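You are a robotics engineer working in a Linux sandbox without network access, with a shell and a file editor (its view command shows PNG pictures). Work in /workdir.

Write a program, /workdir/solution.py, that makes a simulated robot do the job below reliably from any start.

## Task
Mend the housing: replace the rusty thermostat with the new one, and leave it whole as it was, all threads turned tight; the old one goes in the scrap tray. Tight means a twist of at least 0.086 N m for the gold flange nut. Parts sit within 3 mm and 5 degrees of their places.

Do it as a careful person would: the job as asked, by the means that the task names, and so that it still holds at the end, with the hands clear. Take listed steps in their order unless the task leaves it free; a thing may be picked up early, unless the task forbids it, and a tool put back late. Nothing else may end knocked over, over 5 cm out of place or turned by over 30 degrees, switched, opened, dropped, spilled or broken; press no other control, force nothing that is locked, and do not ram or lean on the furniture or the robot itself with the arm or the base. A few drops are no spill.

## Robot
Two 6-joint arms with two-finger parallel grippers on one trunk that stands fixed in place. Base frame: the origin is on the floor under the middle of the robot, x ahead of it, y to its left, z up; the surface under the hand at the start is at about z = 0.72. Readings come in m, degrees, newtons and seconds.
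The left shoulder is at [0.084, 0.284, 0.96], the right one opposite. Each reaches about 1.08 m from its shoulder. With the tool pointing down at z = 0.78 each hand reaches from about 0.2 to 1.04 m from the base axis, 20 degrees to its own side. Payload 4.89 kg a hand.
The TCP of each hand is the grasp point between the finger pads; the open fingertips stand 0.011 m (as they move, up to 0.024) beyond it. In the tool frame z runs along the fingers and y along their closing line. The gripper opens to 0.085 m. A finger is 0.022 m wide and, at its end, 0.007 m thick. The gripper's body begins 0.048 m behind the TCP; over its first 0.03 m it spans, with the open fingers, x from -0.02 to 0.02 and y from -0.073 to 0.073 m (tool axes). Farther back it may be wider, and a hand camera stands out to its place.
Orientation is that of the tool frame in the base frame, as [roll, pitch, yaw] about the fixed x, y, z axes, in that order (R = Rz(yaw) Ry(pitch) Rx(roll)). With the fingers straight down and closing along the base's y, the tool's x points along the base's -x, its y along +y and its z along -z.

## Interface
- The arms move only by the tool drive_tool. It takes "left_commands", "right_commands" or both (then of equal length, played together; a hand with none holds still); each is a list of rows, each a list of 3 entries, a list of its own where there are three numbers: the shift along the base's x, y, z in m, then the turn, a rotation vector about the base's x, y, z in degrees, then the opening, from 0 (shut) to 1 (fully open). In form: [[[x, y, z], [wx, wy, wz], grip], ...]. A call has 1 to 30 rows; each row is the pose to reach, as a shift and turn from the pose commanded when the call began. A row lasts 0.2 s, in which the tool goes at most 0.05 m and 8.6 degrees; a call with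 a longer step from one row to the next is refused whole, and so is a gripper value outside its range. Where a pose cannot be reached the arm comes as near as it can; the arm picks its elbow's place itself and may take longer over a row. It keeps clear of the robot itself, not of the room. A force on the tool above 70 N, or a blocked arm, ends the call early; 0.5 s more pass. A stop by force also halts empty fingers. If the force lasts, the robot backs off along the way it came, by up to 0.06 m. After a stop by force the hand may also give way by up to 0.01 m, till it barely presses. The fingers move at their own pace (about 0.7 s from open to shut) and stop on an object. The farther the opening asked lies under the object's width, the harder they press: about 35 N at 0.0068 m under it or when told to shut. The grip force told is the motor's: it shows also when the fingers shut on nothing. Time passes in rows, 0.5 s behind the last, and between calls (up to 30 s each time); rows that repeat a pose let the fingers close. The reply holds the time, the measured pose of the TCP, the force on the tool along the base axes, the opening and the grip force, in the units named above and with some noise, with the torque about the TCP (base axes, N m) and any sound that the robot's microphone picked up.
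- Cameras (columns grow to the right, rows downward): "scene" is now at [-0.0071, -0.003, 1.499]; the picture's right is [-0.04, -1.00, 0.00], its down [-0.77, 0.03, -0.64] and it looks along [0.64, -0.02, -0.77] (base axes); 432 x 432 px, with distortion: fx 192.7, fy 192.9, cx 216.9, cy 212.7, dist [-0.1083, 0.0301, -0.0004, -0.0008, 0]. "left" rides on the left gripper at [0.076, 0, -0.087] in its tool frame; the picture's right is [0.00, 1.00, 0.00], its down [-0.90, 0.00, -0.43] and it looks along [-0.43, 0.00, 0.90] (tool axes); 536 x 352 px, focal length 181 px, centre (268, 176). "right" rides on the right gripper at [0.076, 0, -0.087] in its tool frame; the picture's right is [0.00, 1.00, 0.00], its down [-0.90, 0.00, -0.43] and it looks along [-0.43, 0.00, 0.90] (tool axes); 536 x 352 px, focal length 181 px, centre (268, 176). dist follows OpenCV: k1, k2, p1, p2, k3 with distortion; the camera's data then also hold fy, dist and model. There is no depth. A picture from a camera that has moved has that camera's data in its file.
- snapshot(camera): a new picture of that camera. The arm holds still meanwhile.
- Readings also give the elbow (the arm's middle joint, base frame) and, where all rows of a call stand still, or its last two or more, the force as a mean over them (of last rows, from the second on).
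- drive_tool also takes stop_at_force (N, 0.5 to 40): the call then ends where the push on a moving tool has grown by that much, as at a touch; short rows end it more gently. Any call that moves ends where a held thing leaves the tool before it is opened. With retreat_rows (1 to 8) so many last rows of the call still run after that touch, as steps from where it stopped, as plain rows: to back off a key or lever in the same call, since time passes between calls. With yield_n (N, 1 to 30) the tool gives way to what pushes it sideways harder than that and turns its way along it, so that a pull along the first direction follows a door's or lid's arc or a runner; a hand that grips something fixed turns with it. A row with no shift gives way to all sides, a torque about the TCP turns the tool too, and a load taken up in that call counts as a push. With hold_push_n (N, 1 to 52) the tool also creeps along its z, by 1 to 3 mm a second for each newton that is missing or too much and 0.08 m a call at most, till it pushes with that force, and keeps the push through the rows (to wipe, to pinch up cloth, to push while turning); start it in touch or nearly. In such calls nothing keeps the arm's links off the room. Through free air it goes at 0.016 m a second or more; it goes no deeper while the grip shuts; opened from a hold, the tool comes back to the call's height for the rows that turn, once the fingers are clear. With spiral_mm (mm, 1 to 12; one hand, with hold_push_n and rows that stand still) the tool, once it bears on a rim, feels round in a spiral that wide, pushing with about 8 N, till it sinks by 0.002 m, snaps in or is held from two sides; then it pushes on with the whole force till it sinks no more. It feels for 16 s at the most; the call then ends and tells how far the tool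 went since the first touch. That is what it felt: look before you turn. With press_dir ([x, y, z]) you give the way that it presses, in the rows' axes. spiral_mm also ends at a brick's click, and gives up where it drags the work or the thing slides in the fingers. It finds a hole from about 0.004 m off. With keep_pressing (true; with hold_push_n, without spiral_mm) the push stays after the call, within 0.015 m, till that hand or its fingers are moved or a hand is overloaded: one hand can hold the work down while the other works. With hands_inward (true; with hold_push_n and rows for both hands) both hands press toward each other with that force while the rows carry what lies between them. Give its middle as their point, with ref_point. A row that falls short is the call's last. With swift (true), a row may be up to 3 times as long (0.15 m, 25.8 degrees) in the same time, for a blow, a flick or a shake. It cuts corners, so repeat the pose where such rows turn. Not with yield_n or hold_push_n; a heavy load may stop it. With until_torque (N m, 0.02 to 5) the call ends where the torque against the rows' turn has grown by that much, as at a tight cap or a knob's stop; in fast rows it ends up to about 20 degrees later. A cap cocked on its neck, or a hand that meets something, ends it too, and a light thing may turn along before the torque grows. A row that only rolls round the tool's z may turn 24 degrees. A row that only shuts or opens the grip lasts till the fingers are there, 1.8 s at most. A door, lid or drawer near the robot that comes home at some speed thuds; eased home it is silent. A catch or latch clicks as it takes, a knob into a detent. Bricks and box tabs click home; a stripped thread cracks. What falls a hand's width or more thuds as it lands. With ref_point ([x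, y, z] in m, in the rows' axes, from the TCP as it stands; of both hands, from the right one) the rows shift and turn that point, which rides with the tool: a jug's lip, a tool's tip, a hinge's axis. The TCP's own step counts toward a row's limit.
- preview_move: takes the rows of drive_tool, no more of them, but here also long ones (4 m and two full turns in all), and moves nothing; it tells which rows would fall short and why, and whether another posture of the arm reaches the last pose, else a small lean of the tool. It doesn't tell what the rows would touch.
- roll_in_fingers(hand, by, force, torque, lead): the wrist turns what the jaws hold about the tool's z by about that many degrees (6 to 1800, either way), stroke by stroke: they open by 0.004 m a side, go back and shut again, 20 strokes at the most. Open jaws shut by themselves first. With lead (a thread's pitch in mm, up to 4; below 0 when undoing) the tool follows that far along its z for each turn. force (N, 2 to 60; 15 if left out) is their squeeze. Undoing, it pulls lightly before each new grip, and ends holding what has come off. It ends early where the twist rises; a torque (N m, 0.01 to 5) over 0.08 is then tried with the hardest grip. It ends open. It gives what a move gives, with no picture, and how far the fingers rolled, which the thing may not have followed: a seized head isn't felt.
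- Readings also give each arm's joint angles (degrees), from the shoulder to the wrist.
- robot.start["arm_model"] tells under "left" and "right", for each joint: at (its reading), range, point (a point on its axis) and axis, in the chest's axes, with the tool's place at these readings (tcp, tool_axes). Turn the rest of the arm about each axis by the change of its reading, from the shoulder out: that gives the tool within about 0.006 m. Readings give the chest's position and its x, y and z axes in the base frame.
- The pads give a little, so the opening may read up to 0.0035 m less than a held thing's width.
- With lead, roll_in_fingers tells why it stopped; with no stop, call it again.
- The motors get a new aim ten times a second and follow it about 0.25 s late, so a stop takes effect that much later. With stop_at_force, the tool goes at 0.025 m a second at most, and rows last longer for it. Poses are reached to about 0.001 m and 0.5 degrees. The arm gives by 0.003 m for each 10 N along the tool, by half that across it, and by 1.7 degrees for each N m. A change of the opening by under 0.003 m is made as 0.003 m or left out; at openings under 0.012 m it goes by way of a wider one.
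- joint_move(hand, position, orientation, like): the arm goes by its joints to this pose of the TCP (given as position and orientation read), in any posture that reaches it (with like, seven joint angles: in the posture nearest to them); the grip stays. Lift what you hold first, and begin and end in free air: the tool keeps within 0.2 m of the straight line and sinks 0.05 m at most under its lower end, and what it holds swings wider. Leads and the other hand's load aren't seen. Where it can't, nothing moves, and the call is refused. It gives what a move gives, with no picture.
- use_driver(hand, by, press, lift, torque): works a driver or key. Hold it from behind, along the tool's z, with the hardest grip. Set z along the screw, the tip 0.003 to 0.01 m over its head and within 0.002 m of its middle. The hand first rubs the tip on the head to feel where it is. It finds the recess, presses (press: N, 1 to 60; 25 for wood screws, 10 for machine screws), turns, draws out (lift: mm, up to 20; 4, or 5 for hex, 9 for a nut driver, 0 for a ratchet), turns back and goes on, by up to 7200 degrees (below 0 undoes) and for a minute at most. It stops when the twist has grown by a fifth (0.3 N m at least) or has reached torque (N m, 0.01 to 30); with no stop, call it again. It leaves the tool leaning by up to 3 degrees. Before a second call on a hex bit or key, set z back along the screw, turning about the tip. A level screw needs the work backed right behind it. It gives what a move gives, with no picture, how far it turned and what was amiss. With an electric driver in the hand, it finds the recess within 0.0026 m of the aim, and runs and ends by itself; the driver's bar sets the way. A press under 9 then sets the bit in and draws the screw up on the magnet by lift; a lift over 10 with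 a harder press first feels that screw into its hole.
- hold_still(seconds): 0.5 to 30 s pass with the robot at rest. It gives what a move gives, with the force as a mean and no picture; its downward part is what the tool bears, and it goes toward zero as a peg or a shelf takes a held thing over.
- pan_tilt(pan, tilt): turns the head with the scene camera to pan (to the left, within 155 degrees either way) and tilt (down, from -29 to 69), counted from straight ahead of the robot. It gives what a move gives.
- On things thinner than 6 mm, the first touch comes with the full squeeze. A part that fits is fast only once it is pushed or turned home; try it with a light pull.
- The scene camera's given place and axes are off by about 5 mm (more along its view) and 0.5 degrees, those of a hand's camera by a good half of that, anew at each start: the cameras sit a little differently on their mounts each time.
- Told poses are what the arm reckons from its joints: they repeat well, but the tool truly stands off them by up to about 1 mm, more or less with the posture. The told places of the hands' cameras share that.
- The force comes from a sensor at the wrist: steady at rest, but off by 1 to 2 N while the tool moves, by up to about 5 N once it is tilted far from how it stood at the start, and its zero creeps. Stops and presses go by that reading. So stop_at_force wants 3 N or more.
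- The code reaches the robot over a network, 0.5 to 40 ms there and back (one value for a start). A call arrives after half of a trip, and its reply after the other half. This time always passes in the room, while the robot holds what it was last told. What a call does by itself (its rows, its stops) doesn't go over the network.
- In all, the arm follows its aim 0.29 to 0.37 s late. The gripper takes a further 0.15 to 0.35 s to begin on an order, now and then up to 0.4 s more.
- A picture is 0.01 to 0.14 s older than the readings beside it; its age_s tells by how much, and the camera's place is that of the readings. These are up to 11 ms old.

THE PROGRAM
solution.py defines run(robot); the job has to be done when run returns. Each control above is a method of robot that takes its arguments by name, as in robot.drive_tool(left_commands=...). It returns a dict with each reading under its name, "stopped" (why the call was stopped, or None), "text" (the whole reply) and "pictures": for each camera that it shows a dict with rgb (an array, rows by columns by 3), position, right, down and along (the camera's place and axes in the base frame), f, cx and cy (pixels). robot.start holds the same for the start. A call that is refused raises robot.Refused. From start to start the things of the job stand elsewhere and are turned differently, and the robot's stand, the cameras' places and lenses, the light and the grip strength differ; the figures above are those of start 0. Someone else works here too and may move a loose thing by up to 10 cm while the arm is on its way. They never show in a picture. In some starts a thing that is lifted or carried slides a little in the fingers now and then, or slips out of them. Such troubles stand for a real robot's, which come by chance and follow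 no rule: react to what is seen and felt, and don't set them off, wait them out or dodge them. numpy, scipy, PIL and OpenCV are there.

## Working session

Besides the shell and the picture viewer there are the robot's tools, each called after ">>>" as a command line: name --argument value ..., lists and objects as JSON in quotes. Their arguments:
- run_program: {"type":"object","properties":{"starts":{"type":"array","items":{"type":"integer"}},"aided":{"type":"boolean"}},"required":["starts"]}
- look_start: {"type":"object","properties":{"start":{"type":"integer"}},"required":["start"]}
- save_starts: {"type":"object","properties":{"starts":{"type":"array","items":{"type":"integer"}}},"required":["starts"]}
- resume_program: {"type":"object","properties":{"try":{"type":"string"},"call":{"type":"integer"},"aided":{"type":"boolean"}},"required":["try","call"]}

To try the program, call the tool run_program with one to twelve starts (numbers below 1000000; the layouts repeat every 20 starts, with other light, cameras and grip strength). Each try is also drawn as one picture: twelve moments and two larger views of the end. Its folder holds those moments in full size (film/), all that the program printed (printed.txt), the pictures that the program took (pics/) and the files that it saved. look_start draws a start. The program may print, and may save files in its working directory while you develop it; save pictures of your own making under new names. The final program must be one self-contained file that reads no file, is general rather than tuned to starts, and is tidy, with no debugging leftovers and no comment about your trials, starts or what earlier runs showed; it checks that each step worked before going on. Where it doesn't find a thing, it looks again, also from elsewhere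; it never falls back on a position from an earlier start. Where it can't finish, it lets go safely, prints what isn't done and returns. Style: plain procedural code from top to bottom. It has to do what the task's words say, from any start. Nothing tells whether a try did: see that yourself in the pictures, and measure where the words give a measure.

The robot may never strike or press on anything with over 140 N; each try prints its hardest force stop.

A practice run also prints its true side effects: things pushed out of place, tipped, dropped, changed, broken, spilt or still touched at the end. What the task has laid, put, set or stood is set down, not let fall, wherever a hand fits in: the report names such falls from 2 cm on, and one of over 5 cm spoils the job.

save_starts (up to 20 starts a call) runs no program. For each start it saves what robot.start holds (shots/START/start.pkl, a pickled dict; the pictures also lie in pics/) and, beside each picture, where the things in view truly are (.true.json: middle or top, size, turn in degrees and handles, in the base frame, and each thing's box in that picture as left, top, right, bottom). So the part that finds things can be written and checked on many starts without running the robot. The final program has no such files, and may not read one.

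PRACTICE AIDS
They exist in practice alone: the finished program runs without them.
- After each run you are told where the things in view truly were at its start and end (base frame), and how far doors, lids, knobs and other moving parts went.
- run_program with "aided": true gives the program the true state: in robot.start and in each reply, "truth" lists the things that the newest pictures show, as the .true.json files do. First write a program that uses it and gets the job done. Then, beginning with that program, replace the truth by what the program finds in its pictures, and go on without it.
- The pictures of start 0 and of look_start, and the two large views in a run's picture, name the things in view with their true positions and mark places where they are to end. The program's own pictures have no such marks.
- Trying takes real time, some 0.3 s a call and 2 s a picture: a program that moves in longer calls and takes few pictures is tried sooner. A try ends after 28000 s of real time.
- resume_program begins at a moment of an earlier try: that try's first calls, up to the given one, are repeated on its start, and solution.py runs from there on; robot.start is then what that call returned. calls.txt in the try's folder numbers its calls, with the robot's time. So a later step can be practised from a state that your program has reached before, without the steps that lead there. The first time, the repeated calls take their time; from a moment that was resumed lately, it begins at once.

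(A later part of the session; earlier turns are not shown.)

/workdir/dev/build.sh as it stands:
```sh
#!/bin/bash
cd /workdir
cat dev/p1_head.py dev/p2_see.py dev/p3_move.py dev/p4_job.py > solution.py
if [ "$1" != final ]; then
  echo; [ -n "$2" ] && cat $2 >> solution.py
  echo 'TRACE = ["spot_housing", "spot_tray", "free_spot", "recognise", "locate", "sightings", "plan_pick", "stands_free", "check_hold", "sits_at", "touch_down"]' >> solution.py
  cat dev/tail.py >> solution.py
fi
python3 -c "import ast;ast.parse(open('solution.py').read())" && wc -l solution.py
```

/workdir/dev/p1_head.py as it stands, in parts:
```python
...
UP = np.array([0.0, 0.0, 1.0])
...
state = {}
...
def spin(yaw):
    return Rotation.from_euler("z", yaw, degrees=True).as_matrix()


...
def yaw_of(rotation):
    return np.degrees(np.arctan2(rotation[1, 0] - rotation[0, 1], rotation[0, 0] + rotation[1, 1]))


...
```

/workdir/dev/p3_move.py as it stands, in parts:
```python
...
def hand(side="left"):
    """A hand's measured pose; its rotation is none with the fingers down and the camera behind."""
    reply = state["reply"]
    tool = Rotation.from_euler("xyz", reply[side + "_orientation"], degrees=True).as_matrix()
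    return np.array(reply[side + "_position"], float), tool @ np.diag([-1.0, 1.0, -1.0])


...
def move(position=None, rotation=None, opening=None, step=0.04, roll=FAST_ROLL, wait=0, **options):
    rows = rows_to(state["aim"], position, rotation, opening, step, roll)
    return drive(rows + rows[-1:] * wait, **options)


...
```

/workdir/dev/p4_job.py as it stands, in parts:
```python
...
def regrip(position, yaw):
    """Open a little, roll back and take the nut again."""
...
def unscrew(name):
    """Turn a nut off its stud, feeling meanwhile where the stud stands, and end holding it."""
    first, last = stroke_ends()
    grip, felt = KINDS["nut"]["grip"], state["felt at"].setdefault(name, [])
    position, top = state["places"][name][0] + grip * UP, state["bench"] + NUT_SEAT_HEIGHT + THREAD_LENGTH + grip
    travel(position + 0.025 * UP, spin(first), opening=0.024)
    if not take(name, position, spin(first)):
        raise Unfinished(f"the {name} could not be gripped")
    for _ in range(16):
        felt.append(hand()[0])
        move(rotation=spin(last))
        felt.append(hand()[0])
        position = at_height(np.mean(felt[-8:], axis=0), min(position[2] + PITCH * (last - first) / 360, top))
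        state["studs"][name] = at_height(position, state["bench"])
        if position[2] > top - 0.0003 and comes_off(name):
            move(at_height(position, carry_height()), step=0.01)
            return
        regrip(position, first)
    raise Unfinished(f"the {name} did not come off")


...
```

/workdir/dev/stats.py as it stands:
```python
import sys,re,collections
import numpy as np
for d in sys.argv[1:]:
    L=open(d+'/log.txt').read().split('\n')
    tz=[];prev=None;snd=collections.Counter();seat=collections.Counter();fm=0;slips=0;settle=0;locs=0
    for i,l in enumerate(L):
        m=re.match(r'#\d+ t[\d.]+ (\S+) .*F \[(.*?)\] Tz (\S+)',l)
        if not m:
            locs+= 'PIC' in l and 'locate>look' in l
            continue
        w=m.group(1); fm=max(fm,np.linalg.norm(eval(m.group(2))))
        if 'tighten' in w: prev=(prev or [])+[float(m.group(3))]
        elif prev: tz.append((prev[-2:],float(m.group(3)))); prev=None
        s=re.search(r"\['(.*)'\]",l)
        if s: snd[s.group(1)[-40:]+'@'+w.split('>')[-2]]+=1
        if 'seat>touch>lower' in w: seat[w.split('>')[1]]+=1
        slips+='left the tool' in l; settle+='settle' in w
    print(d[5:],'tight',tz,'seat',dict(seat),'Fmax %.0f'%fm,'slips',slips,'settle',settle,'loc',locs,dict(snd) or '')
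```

```bash
cd /workdir; python3 - <<'E'
import re,glob,collections
C=collections.Counter(); R=[]
for d in sorted(glob.glob('runs/0[12]*_*')):
    try: L=open(d+'/log.txt').read().split('\n')
    except: continue
    n=0; s=0; kind=None
    for l in L:
        m=re.match(r'#\d+ t[\d.]+ (\S+) ',l)
        if not m: continue
        w=m[1]
        if 'unscrew' in w:
            kind='rec' if 'recover' in w else 'norm'
            if w.endswith('unscrew>comes_off'): n+=1
            if w.endswith('regrip'): s+=1
        elif kind:
            C[(kind,s+1,(n+1)//2)]+=1
            if kind=='rec': R.append((d,s+1))
            n=s=0; kind=None
print(sorted(C.items())); print(R)
E
grep -E "handle>unscrew" runs/020_start52/log.txt | cut -c1-125 | sed 's/handle>//' | sed -n 14,26p;  grep -E "DROP|recover>unscrew" runs/020_start52/log.txt | cut -c1-125 | sed 's/handle>//' | tail -22
```

```text
[(('norm', 10, 0), 16), (('norm', 10, 2), 145), (('norm', 11, 3), 1), (('rec', 1, 1), 7), (('rec', 2, 1), 2), (('rec', 9, 9), 1), (('rec', 11, 11), 1)]
[('runs/020_start51', 1), ('runs/020_start51', 1), ('runs/020_start51', 1), ('runs/020_start52', 1), ('runs/020_start52', 9), ('runs/020_start52', 11), ('runs/020_start56', 1), ('runs/020_start57', 2), ('runs/020_start57', 2), ('runs/020_start58', 1), ('runs/020_start58', 1)]
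#31 t70.6 unscrew>regrip [0.7041, 0.1128, 0.8247] y-165.0  F [-0.8, 0.1, 0.3] Tz 0.01 w 0.0127 g 33.8  
#32 t73.2 unscrew [0.7038, 0.1122, 0.8256] y75.1  F [-3.1, -0.6, 2.7] Tz 0.0 w 0.0127 g 33.5  
#33 t78.5 unscrew>regrip [0.7041, 0.1127, 0.8257] y-164.6  F [0.3, -0.2, 0.4] Tz -0.02 w 0.0127 g 33.1  
#34 t81.1 unscrew [0.7036, 0.1125, 0.8267] y75.1  F [-0.7, -0.2, 2.2] Tz -0.01 w 0.0127 g 33.5  
#35 t85.5 unscrew>regrip [0.7039, 0.1128, 0.8265] y-164.9  F [0.2, -1.1, 0.0] Tz -0.01 w 0.0127 g 34.1  
#36 t88.2 unscrew [0.7038, 0.1126, 0.8271] y74.9  F [-0.3, -0.4, 2.7] Tz -0.01 w 0.0127 g 34.0  
#37 t92.8 unscrew>regrip [0.7041, 0.1129, 0.8268] y-164.9  F [-0.2, -0.2, 0.0] Tz -0.01 w 0.0127 g 33.5  
#38 t95.6 unscrew [0.7037, 0.1124, 0.8276] y75.0  F [-1.0, 0.4, 2.2] Tz -0.01 w 0.0127 g 34.0  
#39 t100.1 unscrew>regrip [0.7039, 0.1129, 0.828] y-165.0  F [0.6, 0.1, -0.4] Tz -0.01 w 0.0127 g 34.0  
#40 t102.7 unscrew [0.7039, 0.1125, 0.829] y75.0  F [-1.0, 0.2, 2.7] Tz -0.01 w 0.0127 g 33.7  
#41 t103.8 unscrew>comes_off [0.7039, 0.1125, 0.8291] y75.0  F [0.2, -0.3, -4.7] Tz 0.01 w 0.0127 g 33.5  
#42 t104.7 unscrew>comes_off [0.7039, 0.1125, 0.829] y75.0  F [-1.2, 0.1, 2.1] Tz 0.02 w 0.0127 g 33.6  
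#43 t109.1 unscrew>regrip [0.7042, 0.1128, 0.8287] y-165.0  F [0.9, -1.1, 0.4] Tz -0.01 w 0.0127 g 33.8  
#422 t1028.2 recover>unscrew>comes_off [0.7746, 0.184, 0.8284] y74.9  F [1.1, 0.0, -7.4] Tz 0.03 w 0.0127 g 33.4  
#423 t1029.1 recover>unscrew>comes_off [0.7746, 0.184, 0.8283] y74.9  F [-1.2, 0.1, 0.0] Tz 0.02 w 0.0127 g 33.3  
#424 t1033.7 recover>unscrew>regrip [0.7748, 0.1835, 0.8287] y-165.1  F [0.1, -0.9, -0.1] Tz -0.01 w 0.0127 g 34.2  
#425 t1036.4 recover>unscrew [0.7747, 0.1842, 0.8284] y75.2  F [-0.8, 0.7, -0.4] Tz -0.01 w 0.0133 g 33.9  
#426 t1037.4 recover>unscrew>comes_off [0.7747, 0.1841, 0.8284] y75.0 lean1 F [0.3, -0.4, -8.3] Tz -0.01 w 0.0133 g 34
#427 t1038.3 recover>unscrew>comes_off [0.7747, 0.1842, 0.8284] y75.0 lean1 F [-1.7, 0.2, -0.2] Tz 0.0 w 0.0133 g 33.5
#428 t1043.0 recover>unscrew>regrip [0.7748, 0.1835, 0.8288] y-165.2  F [1.0, -1.6, 0.7] Tz -0.02 w 0.0127 g 33.7  
#429 t1045.6 recover>unscrew [0.7746, 0.184, 0.8285] y75.0  F [1.9, 0.1, 0.3] Tz -0.03 w 0.0133 g 34.3  
#430 t1046.7 recover>unscrew>comes_off [0.7747, 0.184, 0.8285] y74.9  F [1.0, 0.1, -7.6] Tz 0.0 w 0.0133 g 34.2  
#431 t1047.5 recover>unscrew>comes_off [0.7747, 0.184, 0.8285] y74.9  F [-1.1, 0.4, 0.1] Tz -0.02 w 0.0133 g 33.4  
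#432 t1052.0 recover>unscrew>regrip [0.7748, 0.1835, 0.8288] y-165.0  F [0.2, -1.1, -0.1] Tz -0.02 w 0.0127 g 33.6  
#433 t1054.6 recover>unscrew [0.7747, 0.184, 0.8285] y74.8  F [0.6, 0.5, -0.4] Tz -0.02 w 0.0133 g 34.0  
#434 t1055.7 recover>unscrew>comes_off [0.7747, 0.184, 0.8285] y74.8  F [1.5, -0.4, -8.3] Tz -0.01 w 0.0133 g 34.1  
#435 t1056.6 recover>unscrew>comes_off [0.7747, 0.184, 0.8285] y74.8  F [-0.2, 0.3, -0.3] Tz -0.01 w 0.0133 g 33.5  
#436 t1061.0 recover>unscrew>regrip [0.7744, 0.1836, 0.8289] y-164.7  F [1.1, -1.9, 0.6] Tz -0.02 w 0.0127 g 33.8  
#437 t1063.7 recover>unscrew [0.7745, 0.1843, 0.8288] y74.8  F [0.2, 0.6, 0.0] Tz -0.02 w 0.0133 g 33.6  
#438 t1064.8 recover>unscrew>comes_off [0.7745, 0.1843, 0.8288] y74.6  F [0.9, -0.3, -8.6] Tz -0.02 w 0.0133 g 33.6  
#439 t1065.6 recover>unscrew>comes_off [0.7745, 0.1843, 0.8288] y74.6  F [-1.2, -0.3, -0.5] Tz -0.02 w 0.0133 g 33.9  
#440 t1070.0 recover>unscrew>regrip [0.7746, 0.1836, 0.8285] y-165.1 lean1 F [0.2, -1.6, 0.8] Tz 0.0 w 0.0127 g 33.7  
#441 t1072.7 recover>unscrew [0.7744, 0.1837, 0.8285] y75.0  F [0.4, 0.2, -0.3] Tz 0.0 w 0.0127 g 33.3  
#442 t1073.8 recover>unscrew>comes_off [0.7745, 0.1837, 0.832] y74.9  F [0.0, 0.3, -0.1] Tz -0.01 w 0.0127 g 33.7  
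#443 t1074.8 recover>unscrew [0.7743, 0.1838, 0.8465] y74.9  F [0.3, -0.2, -0.4] Tz -0.01 w 0.0127 g 33.9  
```

```bash
cd /workdir; sed -n 258,264p runs/020_start52/calls.txt | cut -c1-140; sed -n 399,402p runs/020_start52/calls.txt | cut -c1-140
cat dev/p1_head.py dev/p2_see.py dev/p3_move.py dev/p4_job.py > solution.py
cat >> solution.py <<'E'


def run(robot):
    state.clear()
    state.update({"robot": robot, "reply": robot.start, "held": None})
    state["aim"] = (hand()[0], spin(yaw_of(hand()[1])), 0.0)
    def show(t): r = state["reply"]; print(t, r["left_position"], round(yaw_of(hand()[1]), 1), r["left_contact_force"], r["left_grip_width"])
    show("start")
    p = hand()[0].copy()
    for k in range(3):
        move(p + 0.002 * UP); show("pull")
        move(rotation=spin(74.9)); show("rolled")
        move(p + 0.004 * UP, wait=1); show("pull more")
        if hand()[0][2] > p[2] + 0.0025: break
        move(p); regrip(p, -164.9); show("regrip")
E
```

```text
258 603.8 s drive_tool
259 605.2 s drive_tool
260 606.5 s drive_tool
261 609.2 s drive_tool
262 610.2 s drive_tool
263 611.1 s drive_tool
264 615.6 s drive_tool
399 974.2 s drive_tool
400 975.5 s drive_tool
401 978.3 s drive_tool
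402 979.3 s drive_tool
```

>>> resume_program --try "020_start52" --call 260

```text
start 52: the program ran to its end; ended at 611 s after 3 calls; force stops 0; side effects: ts nut1 is still touched; picture: runs/021_start52/film.png
truly, at the start (base frame, m): new thermostat middle [0.659, -0.006, 0.745], turned 84.0 degrees; coolant outlet middle [0.739, 0.148, 0.809], turned -135.0 degrees; gold flange nut middle [0.704, 0.112, 0.799], turned -135.0 degrees; scrap tray top [0.542, -0.117, 0.724], turned -142.0 degrees; scrap tray middle [0.542, -0.117, 0.735], turned -142.0 degrees; leaflet middle [0.864, -0.213, 0.853], turned -129.0 degrees; piston middle [0.762, 0.341, 0.733], turned 135.0 degrees
truly, at the end (base frame, m): new thermostat middle [0.738, 0.148, 0.773], turned -15.0 degrees; coolant outlet middle [0.739, 0.147, 0.809], turned -135.0 degrees; gold flange nut middle [0.612, 0.06, 0.725], turned -134.0 degrees; gold flange nut middle [0.704, 0.113, 0.811], turned -136.0 degrees; rusty thermostat middle [0.544, -0.116, 0.749], turned -135.0 degrees; scrap tray top [0.542, -0.117, 0.724], turned -142.0 degrees; dust boot middle [0.841, 0.257, 0.728], turned 135.0 degrees; piston middle [0.762, 0.341, 0.733], turned 135.0 degrees; grease tub middle [0.955, 0.208, 0.732], turned -135.0 degrees; outer pad middle [0.903, 0.305, 0.728], turned -43.0 degrees; scrap tray middle [0.542, -0.117, 0.735], turned -142.0 degrees; inner pad middle [0.815, 0.393, 0.728], turned -45.0 degrees; leaflet middle [0.864, -0.213, 0.853], turned -129.0 degrees; green box inner wall middle [0.943, 0.38, 0.721], turned to -0.0 degrees (shut 90.0, open 0.0); green box wall top middle [0.962, 0.399, 0.721], turned to -0.0 degrees (shut 90.0, open 0.0); green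 box front wall middle [0.981, 0.418, 0.721], turned to -0.0 degrees (shut 90.0, open 0.0)
truly, parts that move: green box inner wall turns from 90 (shut) to 0 (open) degrees: -0 at the start, -0 to -0 on the way, -0 at the end; green box wall top turns from 90 (shut) to 0 (open) degrees: -0 at the start, -0 to -0 on the way, -0 at the end; green box left front ear turns from 90 (shut) to 0 (open) degrees: -0 at the start, -0 to -0 on the way, -0 at the end; green box front wall turns from 90 (shut) to 0 (open) degrees: -0 at the start, -0 to -0 on the way, -0 at the end; green box right front ear turns from 90 (shut) to 0 (open) degrees: -0 at the start, -0 to -0 on the way, -0 at the end
start [0.7042, 0.1129, 0.8282] -165.2 [-0.4, 0.5, 0.9] 0.0127
pull [0.7042, 0.1129, 0.8282] -165.2 [0.6, 0.2, -4.6] 0.0127
rolled [0.7038, 0.1129, 0.83] 74.8 [0.0, 0.3, -0.5] 0.0127
pull more [0.7039, 0.1129, 0.832] 74.7 [0.2, 0.4, -0.7] 0.0127
```

```bash
cd /workdir; python3 - <<'E'
p='dev/p4_job.py'; s=open(p).read()
old='''        felt.append(hand()[0])
        move(rotation=spin(last))
'''
new='''        felt.append(hand()[0])
        if position[2] > top - 0.0003:
            move(position + 0.002 * UP)
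        move(rotation=spin(last))
'''
assert old in s
s=s.replace(old,new)
old='''    """Turn a nut off its stud, feeling meanwhile where the stud stands, and end holding it."""'''
new='''    """Turn a nut off its stud, under a light pull at the thread's end, and feel meanwhile where the stud stands."""'''
assert old in s
s=s.replace(old,new)
open(p,'w').write(s)
E
sed -n '/^def unscrew/,/^def twist/p' dev/p4_job.py
dev/build.sh dev
```

```text
def unscrew(name):
    """Turn a nut off its stud, under a light pull at the thread's end, and feel meanwhile where the stud stands."""
    first, last = stroke_ends()
    grip, felt = KINDS["nut"]["grip"], state["felt at"].setdefault(name, [])
    position, top = state["places"][name][0] + grip * UP, state["bench"] + NUT_SEAT_HEIGHT + THREAD_LENGTH + grip
    travel(position + 0.025 * UP, spin(first), opening=0.024)
    if not take(name, position, spin(first)):
        raise Unfinished(f"the {name} could not be gripped")
    for _ in range(16):
        felt.append(hand()[0])
        if position[2] > top - 0.0003:
            move(position + 0.002 * UP)
        move(rotation=spin(last))
        felt.append(hand()[0])
        position = at_height(np.mean(felt[-8:], axis=0), min(position[2] + PITCH * (last - first) / 360, top))
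        state["studs"][name] = at_height(position, state["bench"])
        if position[2] > top - 0.0003 and comes_off(name):
            move(at_height(position, carry_height()), step=0.01)
            return
        regrip(position, first)
    raise Unfinished(f"the {name} did not come off")


def twist():

1454 solution.py
```

>>> run_program --starts '[123,124,125,126,127,128,129,130]'

```text
start 123: the program ran to its end; ended at 580 s after 250 calls; force stops 0; side effects: none; picture: runs/022_start123/film.png
truly, at the start (base frame, m): new thermostat middle [0.557, 0.064, 0.745], turned 32.0 degrees; coolant outlet middle [0.668, 0.006, 0.809], turned -135.0 degrees; gold flange nut middle [0.704, 0.042, 0.799], turned -135.0 degrees; gold flange nut middle [0.633, -0.029, 0.799], turned -135.0 degrees; scrap tray top [0.453, -0.087, 0.724], turned -136.0 degrees; leaflet middle [0.735, -0.246, 0.853], turned -154.0 degrees; scrap tray middle [0.453, -0.087, 0.735], turned -136.0 degrees; piston middle [0.692, 0.199, 0.733], turned 135.0 degrees; inner pad middle [0.744, 0.252, 0.728], turned -45.0 degrees
truly, at the end (base frame, m): coolant outlet middle [0.668, 0.006, 0.809], turned -135.0 degrees; gold flange nut middle [0.704, 0.042, 0.799], turned -30.0 degrees; gold flange nut middle [0.633, -0.029, 0.799], turned -34.0 degrees; rusty thermostat middle [0.451, -0.087, 0.749], turned -135.0 degrees; scrap tray top [0.453, -0.087, 0.724], turned -136.0 degrees; dust boot middle [0.77, 0.115, 0.728], turned 135.0 degrees; piston middle [0.692, 0.199, 0.733], turned 135.0 degrees; outer pad middle [0.832, 0.163, 0.728], turned -43.0 degrees; grease tub middle [0.884, 0.066, 0.732], turned -135.0 degrees; leaflet middle [0.735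, -0.246, 0.853], turned -154.0 degrees; inner pad middle [0.744, 0.252, 0.728], turned -45.0 degrees; green box inner wall middle [0.872, 0.238, 0.721], turned to -0.0 degrees (shut 90.0, open 0.0); scrap tray middle [0.453, -0.087, 0.735], turned -136.0 degrees; green box wall top middle [0.891, 0.257, 0.721], turned to -0.0 degrees (shut 90.0, open 0.0); green box front wall middle [0.91, 0.277, 0.721], turned to -0.0 degrees (shut 90.0, open 0.0); green box right front ear middle [0.998, 0.187, 0.721], turned to -0.0 degrees (shut 90.0, open 0.0)
truly, parts that move: green box inner wall turns from 90 (shut) to 0 (open) degrees: -0 at the start, -0 to -0 on the way, -0 at the end; green box wall top turns from 90 (shut) to 0 (open) degrees: -0 at the start, -0 to -0 on the way, -0 at the end; green box left front ear turns from 90 (shut) to 0 (open) degrees: -0 at the start, -0 to -0 on the way, -0 at the end; green box front wall turns from 90 (shut) to 0 (open) degrees: -0 at the start, -0 to -0 on the way, -0 at the end; green box right front ear turns from 90 (shut) to 0 (open) degrees: -0 at the start, -0 to -0 on the way, -0 at the end
The housing is mended.
t 580.2 calls 250 pics 25

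start 124: the program ran to its end; ended at 567 s after 256 calls; force stops 0; side effects: none; picture: runs/022_start124/film.png
truly, at the start (base frame, m): new thermostat middle [0.504, 0.01, 0.745], turned 145.0 degrees; coolant outlet middle [0.739, 0.077, 0.809], turned -135.0 degrees; gold flange nut middle [0.774, 0.112, 0.799], turned -135.0 degrees; gold flange nut middle [0.704, 0.042, 0.799], turned -135.0 degrees; scrap tray top [0.576, -0.107, 0.724], turned -132.0 degrees; scrap tray middle [0.576, -0.107, 0.735], turned -132.0 degrees; piston middle [0.762, 0.27, 0.733], turned 135.0 degrees; inner pad middle [0.815, 0.322, 0.728], turned -45.0 degrees; dust boot middle [0.841, 0.186, 0.728], turned 135.0 degrees; outer pad middle [0.903, 0.234, 0.728], turned -43.0 degrees; leaflet middle [0.907, -0.167, 0.853], turned -124.0 degrees; green box inner wall middle [0.943, 0.309, 0.721], turned to -0.0 degrees (shut 90.0, open 0.0); green box left front ear middle [0.891, 0.435, 0.721], turned to -0.0 degrees (shut 90.0, open 0.0); green box wall top middle [0.962, 0.328, 0.721], turned to -0.0 degrees (shut 90.0, open 0.0); grease tub middle [0.955, 0.137, 0.732], turned -135.0 degrees
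truly, at the end (base frame, m): coolant outlet middle [0.739, 0.077, 0.809], turned -135.0 degrees; gold flange nut middle [0.774, 0.112, 0.799], turned -43.0 degrees; gold flange nut middle [0.704, 0.042, 0.799], turned -33.0 degrees; rusty thermostat middle [0.577, -0.109, 0.749], turned -135.0 degrees; scrap tray top [0.576, -0.107, 0.724], turned -132.0 degrees; dust boot middle [0.841, 0.186, 0.728], turned 135.0 degrees; piston middle [0.762, 0.27, 0.733], turned 135.0 degrees; outer pad middle [0.903, 0.234, 0.728], turned -43.0 degrees; grease tub middle [0.955, 0.137, 0.732], turned -135.0 degrees; inner pad middle [0.815, 0.322, 0.728], turned -45.0 degrees; leaflet middle [0.907, -0.167, 0.853], turned -124.0 degrees; green box inner wall middle [0.943, 0.309, 0.721], turned to -0.0 degrees (shut 90.0, open 0.0); green box wall top middle [0.962, 0.328, 0.721], turned to -0.0 degrees (shut 90.0, open 0.0); scrap tray middle [0.576, -0.107, 0.735], turned -132.0 degrees; green box front wall middle [0.981, 0.348, 0.721], turned to -0.0 degrees (shut 90.0, open 0.0); green box right front ear middle [1.069, 0.258, 0.721], turned to -0.0 degrees (shut 90.0, open 0.0)
truly, parts that move: green box inner wall turns from 90 (shut) to 0 (open) degrees: -0 at the start, -0 to -0 on the way, -0 at the end; green box left front ear turns from 90 (shut) to 0 (open) degrees: -0 at the start, -0 to -0 on the way, -0 at the end; green box wall top turns from 90 (shut) to 0 (open) degrees: -0 at the start, -0 to -0 on the way, -0 at the end; green box front wall turns from 90 (shut) to 0 (open) degrees: -0 at the start, -0 to -0 on the way, -0 at the end; green box right front ear turns from 90 (shut) to 0 (open) degrees: -0 at the start, -0 to -0 on the way, -0 at the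 end
The housing is mended.
t 566.6 calls 256 pics 23

start 125: the program ran to its end; ended at 563 s after 242 calls; force stops 0; side effects: none; picture: runs/022_start125/film.png
truly, at the start (base frame, m): new thermostat middle [0.546, 0.08, 0.745], turned 113.0 degrees; coolant outlet middle [0.739, 0.077, 0.809], turned -135.0 degrees; gold flange nut middle [0.774, 0.112, 0.799], turned -135.0 degrees; gold flange nut middle [0.704, 0.042, 0.799], turned -135.0 degrees; scrap tray top [0.516, -0.149, 0.724], turned -139.0 degrees; scrap tray middle [0.516, -0.149, 0.735], turned -139.0 degrees; piston middle [0.762, 0.27, 0.733], turned 135.0 degrees; inner pad middle [0.815, 0.322, 0.728], turned -45.0 degrees; dust boot middle [0.841, 0.186, 0.728], turned 135.0 degrees; green box left front ear middle [0.891, 0.435, 0.721], turned to -0.0 degrees (shut 90.0, open 0.0); leaflet middle [0.865, -0.229, 0.853], turned -135.0 degrees
truly, at the end (base frame, m): coolant outlet middle [0.739, 0.077, 0.809], turned -135.0 degrees; gold flange nut middle [0.774, 0.112, 0.799], turned -30.0 degrees; gold flange nut middle [0.704, 0.042, 0.799], turned -33.0 degrees; rusty thermostat middle [0.517, -0.151, 0.749], turned -135.0 degrees; scrap tray top [0.516, -0.149, 0.724], turned -139.0 degrees; dust boot middle [0.841, 0.186, 0.728], turned 135.0 degrees; piston middle [0.762, 0.27, 0.733], turned 135.0 degrees; outer pad middle [0.903, 0.234, 0.728], turned -43.0 degrees; grease tub middle [0.955, 0.137, 0.732], turned -135.0 degrees; inner pad middle [0.815, 0.322, 0.728], turned -45.0 degrees; green box inner wall middle [0.943, 0.309, 0.721], turned to -0.0 degrees (shut 90.0, open 0.0); leaflet middle [0.865, -0.229, 0.853], turned -135.0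 degrees; green box wall top middle [0.962, 0.328, 0.721], turned to -0.0 degrees (shut 90.0, open 0.0); green box front wall middle [0.981, 0.348, 0.721], turned to -0.0 degrees (shut 90.0, open 0.0); green box right front ear middle [1.069, 0.258, 0.721], turned to -0.0 degrees (shut 90.0, open 0.0); green box left front ear middle [0.891, 0.435, 0.721], turned to -0.0 degrees (shut 90.0, open 0.0)
truly, parts that move: green box left front ear turns from 90 (shut) to 0 (open) degrees: -0 at the start, -0 to -0 on the way, -0 at the end; green box inner wall turns from 90 (shut) to 0 (open) degrees: -0 at the start, -0 to -0 on the way, -0 at the end; green box wall top turns from 90 (shut) to 0 (open) degrees: -0 at the start, -0 to -0 on the way, -0 at the end; green box front wall turns from 90 (shut) to 0 (open) degrees: -0 at the start, -0 to -0 on the way, -0 at the end; green box right front ear turns from 90 (shut) to 0 (open) degrees: -0 at the start, -0 to -0 on the way, -0 at the end
The housing is mended.
t 563.4 calls 242 pics 23

start 126: the program ran to its end; ended at 654 s after 275 calls; force stops 0; side effects: none; picture: runs/022_start126/film.png
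truly, at the start (base frame, m): new thermostat middle [0.51, 0.042, 0.745], turned -105.0 degrees; coolant outlet middle [0.668, 0.077, 0.809], turned -135.0 degrees; gold flange nut middle [0.704, 0.112, 0.799], turned -135.0 degrees; gold flange nut middle [0.633, 0.042, 0.799], turned -135.0 degrees; scrap tray top [0.459, -0.18, 0.724], turned -129.0 degrees; leaflet middle [0.738, -0.238, 0.853], turned -151.0 degrees; piston middle [0.692, 0.27, 0.733], turned 135.0 degrees; inner pad middle [0.744, 0.322, 0.728], turned -45.0 degrees; scrap tray middle [0.459, -0.18, 0.735], turned -129.0 degrees; dust boot middle [0.77, 0.186, 0.728], turned 135.0 degrees; outer pad middle [0.832, 0.234, 0.728], turned -43.0 degrees; green box inner wall middle [0.872, 0.309, 0.721], turned to -0.0 degrees (shut 90.0, open 0.0); green box left front ear middle [0.82, 0.435, 0.721], turned to -0.0 degrees (shut 90.0, open 0.0)
truly, at the end (base frame, m): coolant outlet middle [0.668, 0.077, 0.809], turned -135.0 degrees; gold flange nut middle [0.704, 0.112, 0.799], turned -32.0 degrees; gold flange nut middle [0.633, 0.042, 0.799], turned -35.0 degrees; rusty thermostat middle [0.461, -0.181, 0.749], turned -140.0 degrees; scrap tray top [0.459, -0.18, 0.724], turned -129.0 degrees; dust boot middle [0.77, 0.186, 0.728], turned 135.0 degrees; piston middle [0.692, 0.27, 0.733], turned 135.0 degrees; outer pad middle [0.832, 0.234, 0.728], turned -43.0 degrees; grease tub middle [0.884, 0.137, 0.732], turned -135.0 degrees; inner pad middle [0.744, 0.322, 0.728], turned -45.0 degrees; green box inner wall middle [0.872, 0.309, 0.721], turned to -0.0 degrees (shut 90.0, open 0.0); leaflet middle [0.738, -0.238, 0.853], turned -151.0 degrees; green box wall top middle [0.891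, 0.328, 0.721], turned to -0.0 degrees (shut 90.0, open 0.0); green box front wall middle [0.91, 0.348, 0.721], turned to -0.0 degrees (shut 90.0, open 0.0); green box right front ear middle [0.998, 0.258, 0.721], turned to -0.0 degrees (shut 90.0, open 0.0); green box left front ear middle [0.82, 0.435, 0.721], turned to -0.0 degrees (shut 90.0, open 0.0)
truly, parts that move: green box inner wall turns from 90 (shut) to 0 (open) degrees: -0 at the start, -0 to -0 on the way, -0 at the end; green box left front ear turns from 90 (shut) to 0 (open) degrees: -0 at the start, -0 to -0 on the way, -0 at the end; green box wall top turns from 90 (shut) to 0 (open) degrees: -0 at the start, -0 to -0 on the way, -0 at the end; green box front wall turns from 90 (shut) to 0 (open) degrees: -0 at the start, -0 to -0 on the way, -0 at the end; green box right front ear turns from 90 (shut) to 0 (open) degrees: -0 at the start, -0 to -0 on the way, -0 at the end
Looking for the new thermostat again.
The housing is mended.
t 654.1 calls 275 pics 33

start 127: the program ran to its end; ended at 564 s after 238 calls; force stops 0; side effects: none; picture: runs/022_start127/film.png
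truly, at the start (base frame, m): new thermostat middle [0.612, 0.231, 0.745], turned 59.0 degrees; coolant outlet middle [0.668, 0.148, 0.809], turned -135.0 degrees; gold flange nut middle [0.704, 0.183, 0.799], turned -135.0 degrees; gold flange nut middle [0.633, 0.112, 0.799], turned -135.0 degrees; scrap tray top [0.492, -0.038, 0.724], turned -177.0 degrees; piston middle [0.692, 0.341, 0.733], turned 135.0 degrees; inner pad middle [0.744, 0.393, 0.728], turned -45.0 degrees; scrap tray middle [0.492, -0.038, 0.735], turned -177.0 degrees; dust boot middle [0.77, 0.257, 0.728], turned 135.0 degrees; outer pad middle [0.832, 0.305, 0.728], turned -43.0 degrees; leaflet middle [0.824, -0.064, 0.853], turned -134.0 degrees; green box left front ear middle [0.82, 0.506, 0.721], turned to -0.0 degrees (shut 90.0, open 0.0); green box inner wall middle [0.872, 0.38, 0.721], turned to -0.0 degrees (shut 90.0, open 0.0); green box wall top middle [0.891, 0.399, 0.721], turned to -0.0 degrees (shut 90.0, open 0.0)
truly, at the end (base frame, m): coolant outlet middle [0.668, 0.148, 0.809], turned -135.0 degrees; gold flange nut middle [0.704, 0.183, 0.799], turned -88.0 degrees; gold flange nut middle [0.633, 0.112, 0.799], turned -34.0 degrees; rusty thermostat middle [0.492, -0.039, 0.749], turned -135.0 degrees; scrap tray top [0.492, -0.038, 0.724], turned -177.0 degrees; dust boot middle [0.77, 0.257, 0.728], turned 135.0 degrees; piston middle [0.692, 0.341, 0.733], turned 135.0 degrees; outer pad middle [0.832, 0.305, 0.728], turned -43.0 degrees; grease tub middle [0.884, 0.208, 0.732], turned -135.0 degrees; leaflet middle [0.824, -0.064, 0.853], turned -134.0 degrees; inner pad middle [0.744, 0.393, 0.728], turned -45.0 degrees; green box inner wall middle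 [0.872, 0.38, 0.721], turned to -0.0 degrees (shut 90.0, open 0.0); green box wall top middle [0.891, 0.399, 0.721], turned to -0.0 degrees (shut 90.0, open 0.0); scrap tray middle [0.492, -0.038, 0.735], turned -177.0 degrees; green box front wall middle [0.91, 0.418, 0.721], turned to -0.0 degrees (shut 90.0, open 0.0); green box right front ear middle [0.998, 0.328, 0.721], turned to -0.0 degrees (shut 90.0, open 0.0)
truly, parts that move: green box left front ear turns from 90 (shut) to 0 (open) degrees: -0 at the start, -0 to -0 on the way, -0 at the end; green box inner wall turns from 90 (shut) to 0 (open) degrees: -0 at the start, -0 to -0 on the way, -0 at the end; green box wall top turns from 90 (shut) to 0 (open) degrees: -0 at the start, -0 to -0 on the way, -0 at the end; green box front wall turns from 90 (shut) to 0 (open) degrees: -0 at the start, -0 to -0 on the way, -0 at the end; green box right front ear turns from 90 (shut) to 0 (open) degrees: -0 at the start, -0 to -0 on the way, -0 at the end
The housing is mended.
t 564.4 calls 238 pics 23

start 128: the program ran to its end; ended at 559 s after 238 calls; force stops 0; side effects: none; picture: runs/022_start128/film.png
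truly, at the start (base frame, m): new thermostat middle [0.606, -0.033, 0.745], turned -147.0 degrees; coolant outlet middle [0.668, 0.077, 0.809], turned -135.0 degrees; gold flange nut middle [0.704, 0.112, 0.799], turned -135.0 degrees; gold flange nut middle [0.633, 0.042, 0.799], turned -135.0 degrees; scrap tray top [0.429, -0.064, 0.724], turned -176.0 degrees; leaflet middle [0.829, -0.251, 0.853], turned -133.0 degrees; piston middle [0.692, 0.27, 0.733], turned 135.0 degrees; inner pad middle [0.744, 0.322, 0.728], turned -45.0 degrees; scrap tray middle [0.429, -0.064, 0.735], turned -176.0 degrees; dust boot middle [0.77, 0.186, 0.728], turned 135.0 degrees; outer pad middle [0.832, 0.234, 0.728], turned -43.0 degrees
truly, at the end (base frame, m): coolant outlet middle [0.668, 0.076, 0.809], turned -135.0 degrees; gold flange nut middle [0.704, 0.112, 0.799], turned -29.0 degrees; gold flange nut middle [0.633, 0.042, 0.799], turned -31.0 degrees; rusty thermostat middle [0.428, -0.064, 0.749], turned -135.0 degrees; scrap tray top [0.429, -0.064, 0.724], turned -176.0 degrees; dust boot middle [0.77, 0.186, 0.728], turned 135.0 degrees; piston middle [0.692, 0.27, 0.733], turned 135.0 degrees; outer pad middle [0.832, 0.234, 0.728], turned -43.0 degrees; grease tub middle [0.884, 0.137, 0.732], turned -135.0 degrees; inner pad middle [0.744, 0.322, 0.728], turned -45.0 degrees; green box inner wall middle [0.872, 0.309, 0.721], turned to -0.0 degrees (shut 90.0, open 0.0); green box wall top middle [0.891, 0.328, 0.721], turned to -0.0 degrees (shut 90.0, open 0.0); green box front wall middle [0.91, 0.348, 0.721], turned to -0.0 degrees (shut 90.0, open 0.0); leaflet middle [0.829, -0.251, 0.853], turned -133.0 degrees; scrap tray middle [0.429, -0.064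, 0.735], turned -176.0 degrees; green box right front ear middle [0.998, 0.258, 0.721], turned to -0.0 degrees (shut 90.0, open 0.0)
truly, parts that move: green box inner wall turns from 90 (shut) to 0 (open) degrees: -0 at the start, -0 to -0 on the way, -0 at the end; green box wall top turns from 90 (shut) to 0 (open) degrees: -0 at the start, -0 to -0 on the way, -0 at the end; green box left front ear turns from 90 (shut) to 0 (open) degrees: -0 at the start, -0 to -0 on the way, -0 at the end; green box front wall turns from 90 (shut) to 0 (open) degrees: -0 at the start, -0 to -0 on the way, -0 at the end; green box right front ear turns from 90 (shut) to 0 (open) degrees: -0 at the start, -0 to -0 on the way, -0 at the end
The housing is mended.
t 558.8 calls 238 pics 23

start 129: the program ran to its end; ended at 761 s after 295 calls; force stops 0; side effects: none; picture: runs/022_start129/film.png
truly, at the start (base frame, m): new thermostat middle [0.581, -0.012, 0.745], turned -62.0 degrees; coolant outlet middle [0.704, 0.112, 0.809], turned -135.0 degrees; gold flange nut middle [0.668, 0.077, 0.799], turned -135.0 degrees; scrap tray top [0.467, -0.102, 0.724], turned -145.0 degrees; scrap tray middle [0.467, -0.102, 0.735], turned -145.0 degrees; piston middle [0.727, 0.305, 0.733], turned 135.0 degrees; leaflet middle [0.8, -0.076, 0.853], turned -128.0 degrees; inner pad middle [0.779, 0.358, 0.728], turned -45.0 degrees; dust boot middle [0.805, 0.221, 0.728], turned 135.0 degrees
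truly, at the end (base frame, m): coolant outlet middle [0.703, 0.112, 0.809], turned -135.0 degrees; gold flange nut middle [0.739, 0.148, 0.799], turned -30.0 degrees; gold flange nut middle [0.668, 0.077, 0.799], turned -33.0 degrees; rusty thermostat middle [0.47, -0.104, 0.749], turned -129.0 degrees; scrap tray top [0.467, -0.102, 0.724], turned -145.0 degrees; dust boot middle [0.805, 0.221, 0.728], turned 135.0 degrees; leaflet middle [0.8, -0.076, 0.853], turned -128.0 degrees; piston middle [0.727, 0.305, 0.733], turned 135.0 degrees; outer pad middle [0.868, 0.269, 0.728], turned -43.0 degrees; grease tub middle [0.919, 0.173, 0.732], turned -135.0 degrees; inner pad middle [0.779, 0.358, 0.728], turned -45.0 degrees; green box inner wall middle [0.907, 0.345, 0.721], turned to -0.0 degrees (shut 90.0, open 0.0); green box wall top middle [0.926, 0.364, 0.721], turned to -0.0 degrees (shut 90.0, open 0.0); green box front wall middle [0.946, 0.383, 0.721], turned to -0.0 degrees (shut 90.0, open 0.0); green box right front ear middle [1.033, 0.293, 0.721], turned to -0.0 degrees (shut 90.0, open 0.0); green box left front ear middle [0.856, 0.47, 0.721], turned to -0.0 degrees (shut 90.0, open 0.0)
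truly, parts that move: green box inner wall turns from 90 (shut) to 0 (open) degrees: -0 at the start, -0 to -0 on the way, -0 at the end; green box wall top turns from 90 (shut) to 0 (open) degrees: -0 at the start, -0 to -0 on the way, -0 at the end; green box left front ear turns from 90 (shut) to 0 (open) degrees: -0 at the start, -0 to -0 on the way, -0 at the end; green box front wall turns from 90 (shut) to 0 (open) degrees: -0 at the start, -0 to -0 on the way, -0 at the end; green box right front ear turns from 90 (shut) to 0 (open) degrees: -0 at the start, -0 to -0 on the way, -0 at the end
Looking for the second nut again.
The housing is mended.
t 760.9 calls 295 pics 41

start 130: the program ran to its end; ended at 565 s after 241 calls; force stops 0; side effects: none; picture: runs/022_start130/film.png
truly, at the start (base frame, m): new thermostat middle [0.543, 0.139, 0.745], turned 21.0 degrees; coolant outlet middle [0.633, 0.042, 0.809], turned -135.0 degrees; gold flange nut middle [0.668, 0.077, 0.799], turned -135.0 degrees; gold flange nut middle [0.598, 0.006, 0.799], turned -135.0 degrees; scrap tray top [0.431, -0.133, 0.724], turned -24.0 degrees; leaflet middle [0.769, -0.165, 0.853], turned -135.0 degrees; scrap tray middle [0.431, -0.133, 0.735], turned -24.0 degrees; piston middle [0.656, 0.235, 0.733], turned 135.0 degrees; inner pad middle [0.708, 0.287, 0.728], turned -45.0 degrees; dust boot middle [0.735, 0.151, 0.728], turned 135.0 degrees; outer pad middle [0.797, 0.199, 0.728], turned -43.0 degrees; green box inner wall middle [0.837, 0.274, 0.721], turned to -0.0 degrees (shut 90.0, open 0.0); green box left front ear middle [0.785, 0.4, 0.721], turned to -0.0 degrees (shut 90.0, open 0.0)
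truly, at the end (base frame, m): coolant outlet middle [0.633, 0.042, 0.809], turned -135.0 degrees; gold flange nut middle [0.668, 0.077, 0.799], turned -32.0 degrees; gold flange nut middle [0.598, 0.006, 0.799], turned -33.0 degrees; rusty thermostat middle [0.432, -0.132, 0.749], turned -135.0 degrees; scrap tray top [0.431, -0.133, 0.724], turned -24.0 degrees; dust boot middle [0.735, 0.151, 0.728], turned 135.0 degrees; piston middle [0.656, 0.235, 0.733], turned 135.0 degrees; leaflet middle [0.769, -0.165, 0.853], turned -135.0 degrees; outer pad middle [0.797, 0.199, 0.728], turned -43.0 degrees; grease tub middle [0.849, 0.102, 0.732], turned -135.0 degrees; inner pad middle [0.708, 0.287, 0.728], turned -45.0 degrees; green box inner wall middle [0.837, 0.274, 0.721], turned to -0.0 degrees (shut 90.0, open 0.0); green box wall top middle [0.856, 0.293, 0.721], turned to -0.0 degrees (shut 90.0, open 0.0); scrap tray middle [0.431, -0.133, 0.735], turned -24.0 degrees; green box front wall middle [0.875, 0.312, 0.721], turned to -0.0 degrees (shut 90.0, open 0.0); green box right front ear middle [0.963, 0.222, 0.721], turned to -0.0 degrees (shut 90.0, open 0.0)
truly, parts that move: green box inner wall turns from 90 (shut) to 0 (open) degrees: -0 at the start, -0 to -0 on the way, -0 at the end; green box left front ear turns from 90 (shut) to 0 (open) degrees: -0 at the start, -0 to -0 on the way, -0 at the end; green box wall top turns from 90 (shut) to 0 (open) degrees: -0 at the start, -0 to -0 on the way, -0 at the end; green box front wall turns from 90 (shut) to 0 (open) degrees: -0 at the start, -0 to -0 on the way, -0 at the end; green box right front ear turns from 90 (shut) to 0 (open) degrees: -0 at the start, -0 to -0 on the way, -0 at the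 end
The housing is mended.
t 565.1 calls 241 pics 23
```

```bash
cd /workdir; python3 dev/stats.py runs/022_* | cut -c1-200; grep -E "screw_on" runs/022_start124/log.txt | cut -c1-128 | sed 's/handle>screw_on//;s/stopped in row//' | tail -46 | awk 'NR<=14 || NR>=34'
```

```text
022_start123 tight [([0.14, 0.19], -0.01), ([0.16, 0.2], 0.0)] seat {'fit': 2, 'screw_on': 2} Fmax 7 slips 0 settle 3 loc 10 
022_start124 tight [([0.16, 0.17], -0.01), ([0.15, 0.16], 0.0)] seat {'fit': 2, 'screw_on': 7} Fmax 10 slips 0 settle 3 loc 8 
022_start125 tight [([0.14, 0.15], 0.0), ([0.12, 0.19], 0.01)] seat {'fit': 2, 'screw_on': 2} Fmax 11 slips 0 settle 3 loc 8 
022_start126 tight [([0.16, 0.2], 0.0), ([0.16, 0.18], 0.01)] seat {'fit': 2, 'screw_on': 2} Fmax 12 slips 1 settle 8 loc 10 
022_start127 tight [([0.15, 0.17], 0.0), ([0.17, 0.21], 0.0)] seat {'fit': 2, 'screw_on': 2} Fmax 8 slips 0 settle 0 loc 8 
022_start128 tight [([0.16, 0.17], 0.0), ([0.17, 0.18], 0.0)] seat {'fit': 2, 'screw_on': 2} Fmax 11 slips 0 settle 0 loc 8 
022_start129 tight [([0.14, 0.13], -0.02), ([0.12, 0.14], -0.04)] seat {'fit': 2, 'screw_on': 2} Fmax 11 slips 1 settle 0 loc 10 {'heard: thud@carry': 1}
022_start130 tight [([0.11, 0.2], -0.03), ([0.11, 0.19], -0.04)] seat {'fit': 2, 'screw_on': 2} Fmax 8 slips 0 settle 3 loc 8 
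#208 t463.1 >seat>touch [0.7743, 0.1128, 0.8463] y-45.0  F [-0.4, -0.4, 0.5] Tz 0.0 w 0.0128 g 35.8  
#209 t464.8 >seat>touch>lower [0.7747, 0.1127, 0.8321] y-45.0  F [-1.2, -0.1, 1.7] Tz 0.01 w 0.0128 g 36.3 STOP s
#210 t465.6 >seat [0.7747, 0.1137, 0.8359] y-45.0  F [-1.3, -0.4, 0.7] Tz 0.0 w 0.0128 g 35.6  
#211 t466.4 >seat>touch [0.7757, 0.1135, 0.836] y-45.0  F [-1.2, -0.1, 0.7] Tz -0.01 w 0.0128 g 36.0  
#212 t467.7 >seat>touch>lower [0.776, 0.1135, 0.832] y-45.0  F [-0.3, -0.8, 1.2] Tz 0.01 w 0.0128 g 35.2 STOP sto
#213 t468.5 >seat [0.7767, 0.1147, 0.8365] y-45.0  F [-0.6, -0.2, 1.1] Tz 0.0 w 0.0128 g 36.0  
#214 t469.3 >seat>touch [0.7749, 0.1137, 0.8359] y-45.0  F [-1.2, -0.1, 0.2] Tz 0.0 w 0.0128 g 36.1  
#215 t470.5 >seat>touch>lower [0.7746, 0.1139, 0.832] y-45.0  F [-1.5, 0.3, 0.9] Tz 0.01 w 0.0128 g 35.5 STOP sto
#216 t471.3 >seat [0.7748, 0.1148, 0.8361] y-45.0  F [-1.3, -0.1, -0.4] Tz -0.02 w 0.0128 g 35.6  
#217 t472.1 >seat>touch [0.7737, 0.1136, 0.8361] y-45.0  F [-0.3, 0.1, 1.1] Tz -0.01 w 0.0128 g 35.6  
#218 t473.3 >seat>touch>lower [0.7738, 0.1135, 0.8319] y-45.0  F [-1.3, -0.9, 1.4] Tz 0.0 w 0.0128 g 36.0 STOP st
#219 t474.1 >seat [0.7747, 0.1137, 0.8359] y-45.0  F [-0.7, -0.5, 0.4] Tz 0.0 w 0.0128 g 35.3  
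#220 t474.9 >seat>touch [0.7736, 0.1127, 0.836] y-45.0  F [-1.2, 0.0, 1.1] Tz -0.01 w 0.0128 g 35.8  
#221 t475.7 >seat>touch>settle [0.7736, 0.1115, 0.836] y-45.0  F [-1.3, 0.3, 1.0] Tz 0.0 w 0.0128 g 36.8  
#241 t532.4 >regrip [0.7741, 0.112, 0.8259] y75.1  F [-3.8, 0.5, 0.0] Tz 0.01 w 0.0128 g 36.0  
#242 t535.2  [0.7743, 0.1122, 0.825] y-165.0  F [-1.0, -0.2, 0.7] Tz 0.01 w 0.0128 g 35.2  
#243 t540.0 >regrip [0.7741, 0.1121, 0.8251] y74.8  F [-3.3, 0.9, 0.7] Tz 0.0 w 0.0128 g 36.2  
#244 t542.8  [0.7743, 0.1121, 0.8243] y-165.0  F [-1.1, -0.1, 0.5] Tz -0.01 w 0.0128 g 36.0  
#245 t547.4 >regrip [0.7741, 0.112, 0.8245] y74.8  F [-3.5, 0.6, 0.9] Tz 0.0 w 0.0128 g 35.8  
#246 t550.2  [0.7743, 0.1121, 0.8238] y-165.0  F [-0.5, -0.4, 1.1] Tz -0.01 w 0.0128 g 36.1  
#247 t555.6 >regrip [0.7743, 0.1119, 0.8243] y75.1  F [-5.7, 1.3, 2.7] Tz 0.01 w 0.0128 g 35.9  
#248 t556.9  [0.7743, 0.112, 0.8243] y53.8  F [-1.6, 0.0, 0.6] Tz -0.09 w 0.0128 g 36.0 STOP  5 (le
#249 t558.1 >tighten [0.7741, 0.1121, 0.8242] y51.5  F [-1.2, -0.3, 0.9] Tz 0.06 w 0.0128 g 36.0  
#250 t559.2 >tighten [0.7741, 0.1121, 0.8242] y49.1  F [-1.2, -0.3, 0.4] Tz 0.09 w 0.0132 g 35.3  
#251 t560.2 >tighten [0.7741, 0.1121, 0.8242] y46.4  F [-0.1, -0.3, 0.4] Tz 0.15 w 0.0132 g 36.1  
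#252 t561.2 >tighten [0.7741, 0.1121, 0.8242] y45.3  F [-1.3, -1.0, 0.2] Tz 0.16 w 0.0132 g 35.6  
#253 t562.8  [0.774, 0.1121, 0.8586] y45.3  F [-0.9, 0.8, 0.1] Tz 0.0 w 0.0221 g 0.0  
```

```bash
cd /workdir; grep -E "screw_on" runs/022_start124/log.txt | cut -c1-118 | sed 's/handle>screw_on//;s/stopped in row//' | tail -46 | awk 'NR>=15 && NR<=33'; grep -E "END" runs/022_start124/log.txt | cut -c1-260;  grep -E "handle>fetch" runs/022_start124/log.txt | cut -c1-118 | sed 's/handle>fetch//' | tail -9
```

```text
#222 t476.9 >seat>touch>lower [0.7738, 0.1114, 0.8319] y-45.0  F [-1.2, -0.5, 1.9] Tz 0.01 w 0.0128 g 3
#223 t477.8 >seat [0.7736, 0.1114, 0.8361] y-45.0  F [-1.3, -0.6, -0.1] Tz -0.02 w 0.0128 g 36.1  
#224 t478.6 >seat>touch [0.7746, 0.1104, 0.836] y-45.0  F [-1.0, -0.3, 0.3] Tz -0.01 w 0.0128 g 35.6  
#225 t479.9 >seat>touch>lower [0.7757, 0.1102, 0.8293] y-45.0  F [2.3, -0.1, 1.0] Tz 0.0 w 0.0128 g 35.
#226 t481.1 >let_go [0.7744, 0.1104, 0.8304] y-45.0  F [-1.1, -0.2, 0.4] Tz 0.0 w 0.0221 g 0.1  
#227 t483.9 >regrip [0.7741, 0.1118, 0.8301] y74.9  F [-2.9, -0.3, 0.9] Tz 0.0 w 0.0145 g 35.8  
#228 t486.6  [0.7745, 0.1123, 0.8294] y-165.1  F [-0.5, 0.1, 1.2] Tz 0.0 w 0.0132 g 35.6  
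#229 t490.9 >regrip [0.7741, 0.1121, 0.8286] y75.1  F [-2.2, 0.1, 0.3] Tz 0.0 w 0.0128 g 35.8  
#230 t494.6  [0.7746, 0.1125, 0.8277] y-164.8  F [-0.5, -0.3, -1.6] Tz -0.01 w 0.0128 g 35.8  
#231 t499.3 >regrip [0.7743, 0.1124, 0.8298] y75.1  F [-2.9, 0.0, 0.5] Tz 0.0 w 0.0128 g 35.2  
#232 t503.0  [0.7742, 0.1122, 0.829] y-164.8  F [-1.8, 0.3, 3.5] Tz -0.01 w 0.0128 g 35.8  
#233 t504.0 >comes_off [0.7742, 0.1122, 0.829] y-164.8  F [-0.4, -0.1, -4.0] Tz -0.01 w 0.0128 g 35.7  
#234 t504.9 >comes_off [0.7742, 0.1122, 0.829] y-164.8  F [-1.8, 0.3, 2.8] Tz -0.01 w 0.0128 g 35.3  
#235 t509.7 >regrip [0.7741, 0.112, 0.8278] y75.0  F [-2.8, 0.1, 0.5] Tz 0.0 w 0.0128 g 35.7  
#236 t513.4  [0.7743, 0.1123, 0.8268] y-164.8  F [-1.2, -0.1, 0.7] Tz -0.02 w 0.0128 g 35.8  
#237 t517.9 >regrip [0.7741, 0.1123, 0.8274] y75.1  F [-3.2, -0.2, 0.5] Tz 0.02 w 0.0132 g 35.8  
#238 t520.7  [0.7742, 0.1124, 0.8269] y-165.1  F [-0.8, -0.3, 0.7] Tz 0.01 w 0.0128 g 36.3  
#239 t525.2 >regrip [0.7742, 0.1121, 0.8265] y75.2  F [-3.5, 0.5, 0.6] Tz 0.0 w 0.0128 g 35.5  
#240 t528.0  [0.7743, 0.1122, 0.8255] y-165.0  F [-1.1, -0.3, 0.3] Tz 0.01 w 0.0128 g 36.0  
END {'mount': array([ 3.6738,  1.4178,  1.8329,  0.0776, -0.2476, -0.139 ]), 'bench': np.float64(0.7201), 'studs': {'first nut': array([0.7034, 0.0415, 0.7201]), 'second nut': array([0.7742, 0.1122, 0.7201])}}
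#197 PIC v022 >locate>look held=None 
#198 t448.6 >locate [0.6184, -0.0039, 0.7874] y-44.8  F [-0.9, -0.4, 1.1] Tz 0.02 w 0.0265 g 0.0  
#199 PIC v023 >locate>look held=None 
#200 t450.6 >take [0.6182, -0.0023, 0.7639] y15.3  F [-0.9, -0.8, 1.1] Tz 0.0 w 0.0265 g 0.0  
#201 t451.4 >take>settle [0.6191, -0.0037, 0.763] y14.8  F [-1.4, -0.2, 0.7] Tz 0.0 w 0.0265 g 0.1  
#202 t452.8 >take>lower [0.6191, -0.0037, 0.747] y14.8  F [-0.7, -0.3, 1.1] Tz 0.0 w 0.0265 g 0.0  
#203 t454.2 >take>shut_on [0.619, -0.0037, 0.7469] y14.8  F [-0.8, 0.0, 1.1] Tz 0.0 w 0.0128 g 35.5  
#204 t456.1  [0.619, -0.0037, 0.7468] y-45.4  F [-1.2, -0.4, 0.8] Tz 0.0 w 0.0221 g 0.0  
#205 t457.2 >shut_on [0.619, -0.0036, 0.7468] y-45.4  F [-1.1, -0.2, 0.9] Tz 0.0 w 0.0132 g 35.1  
```

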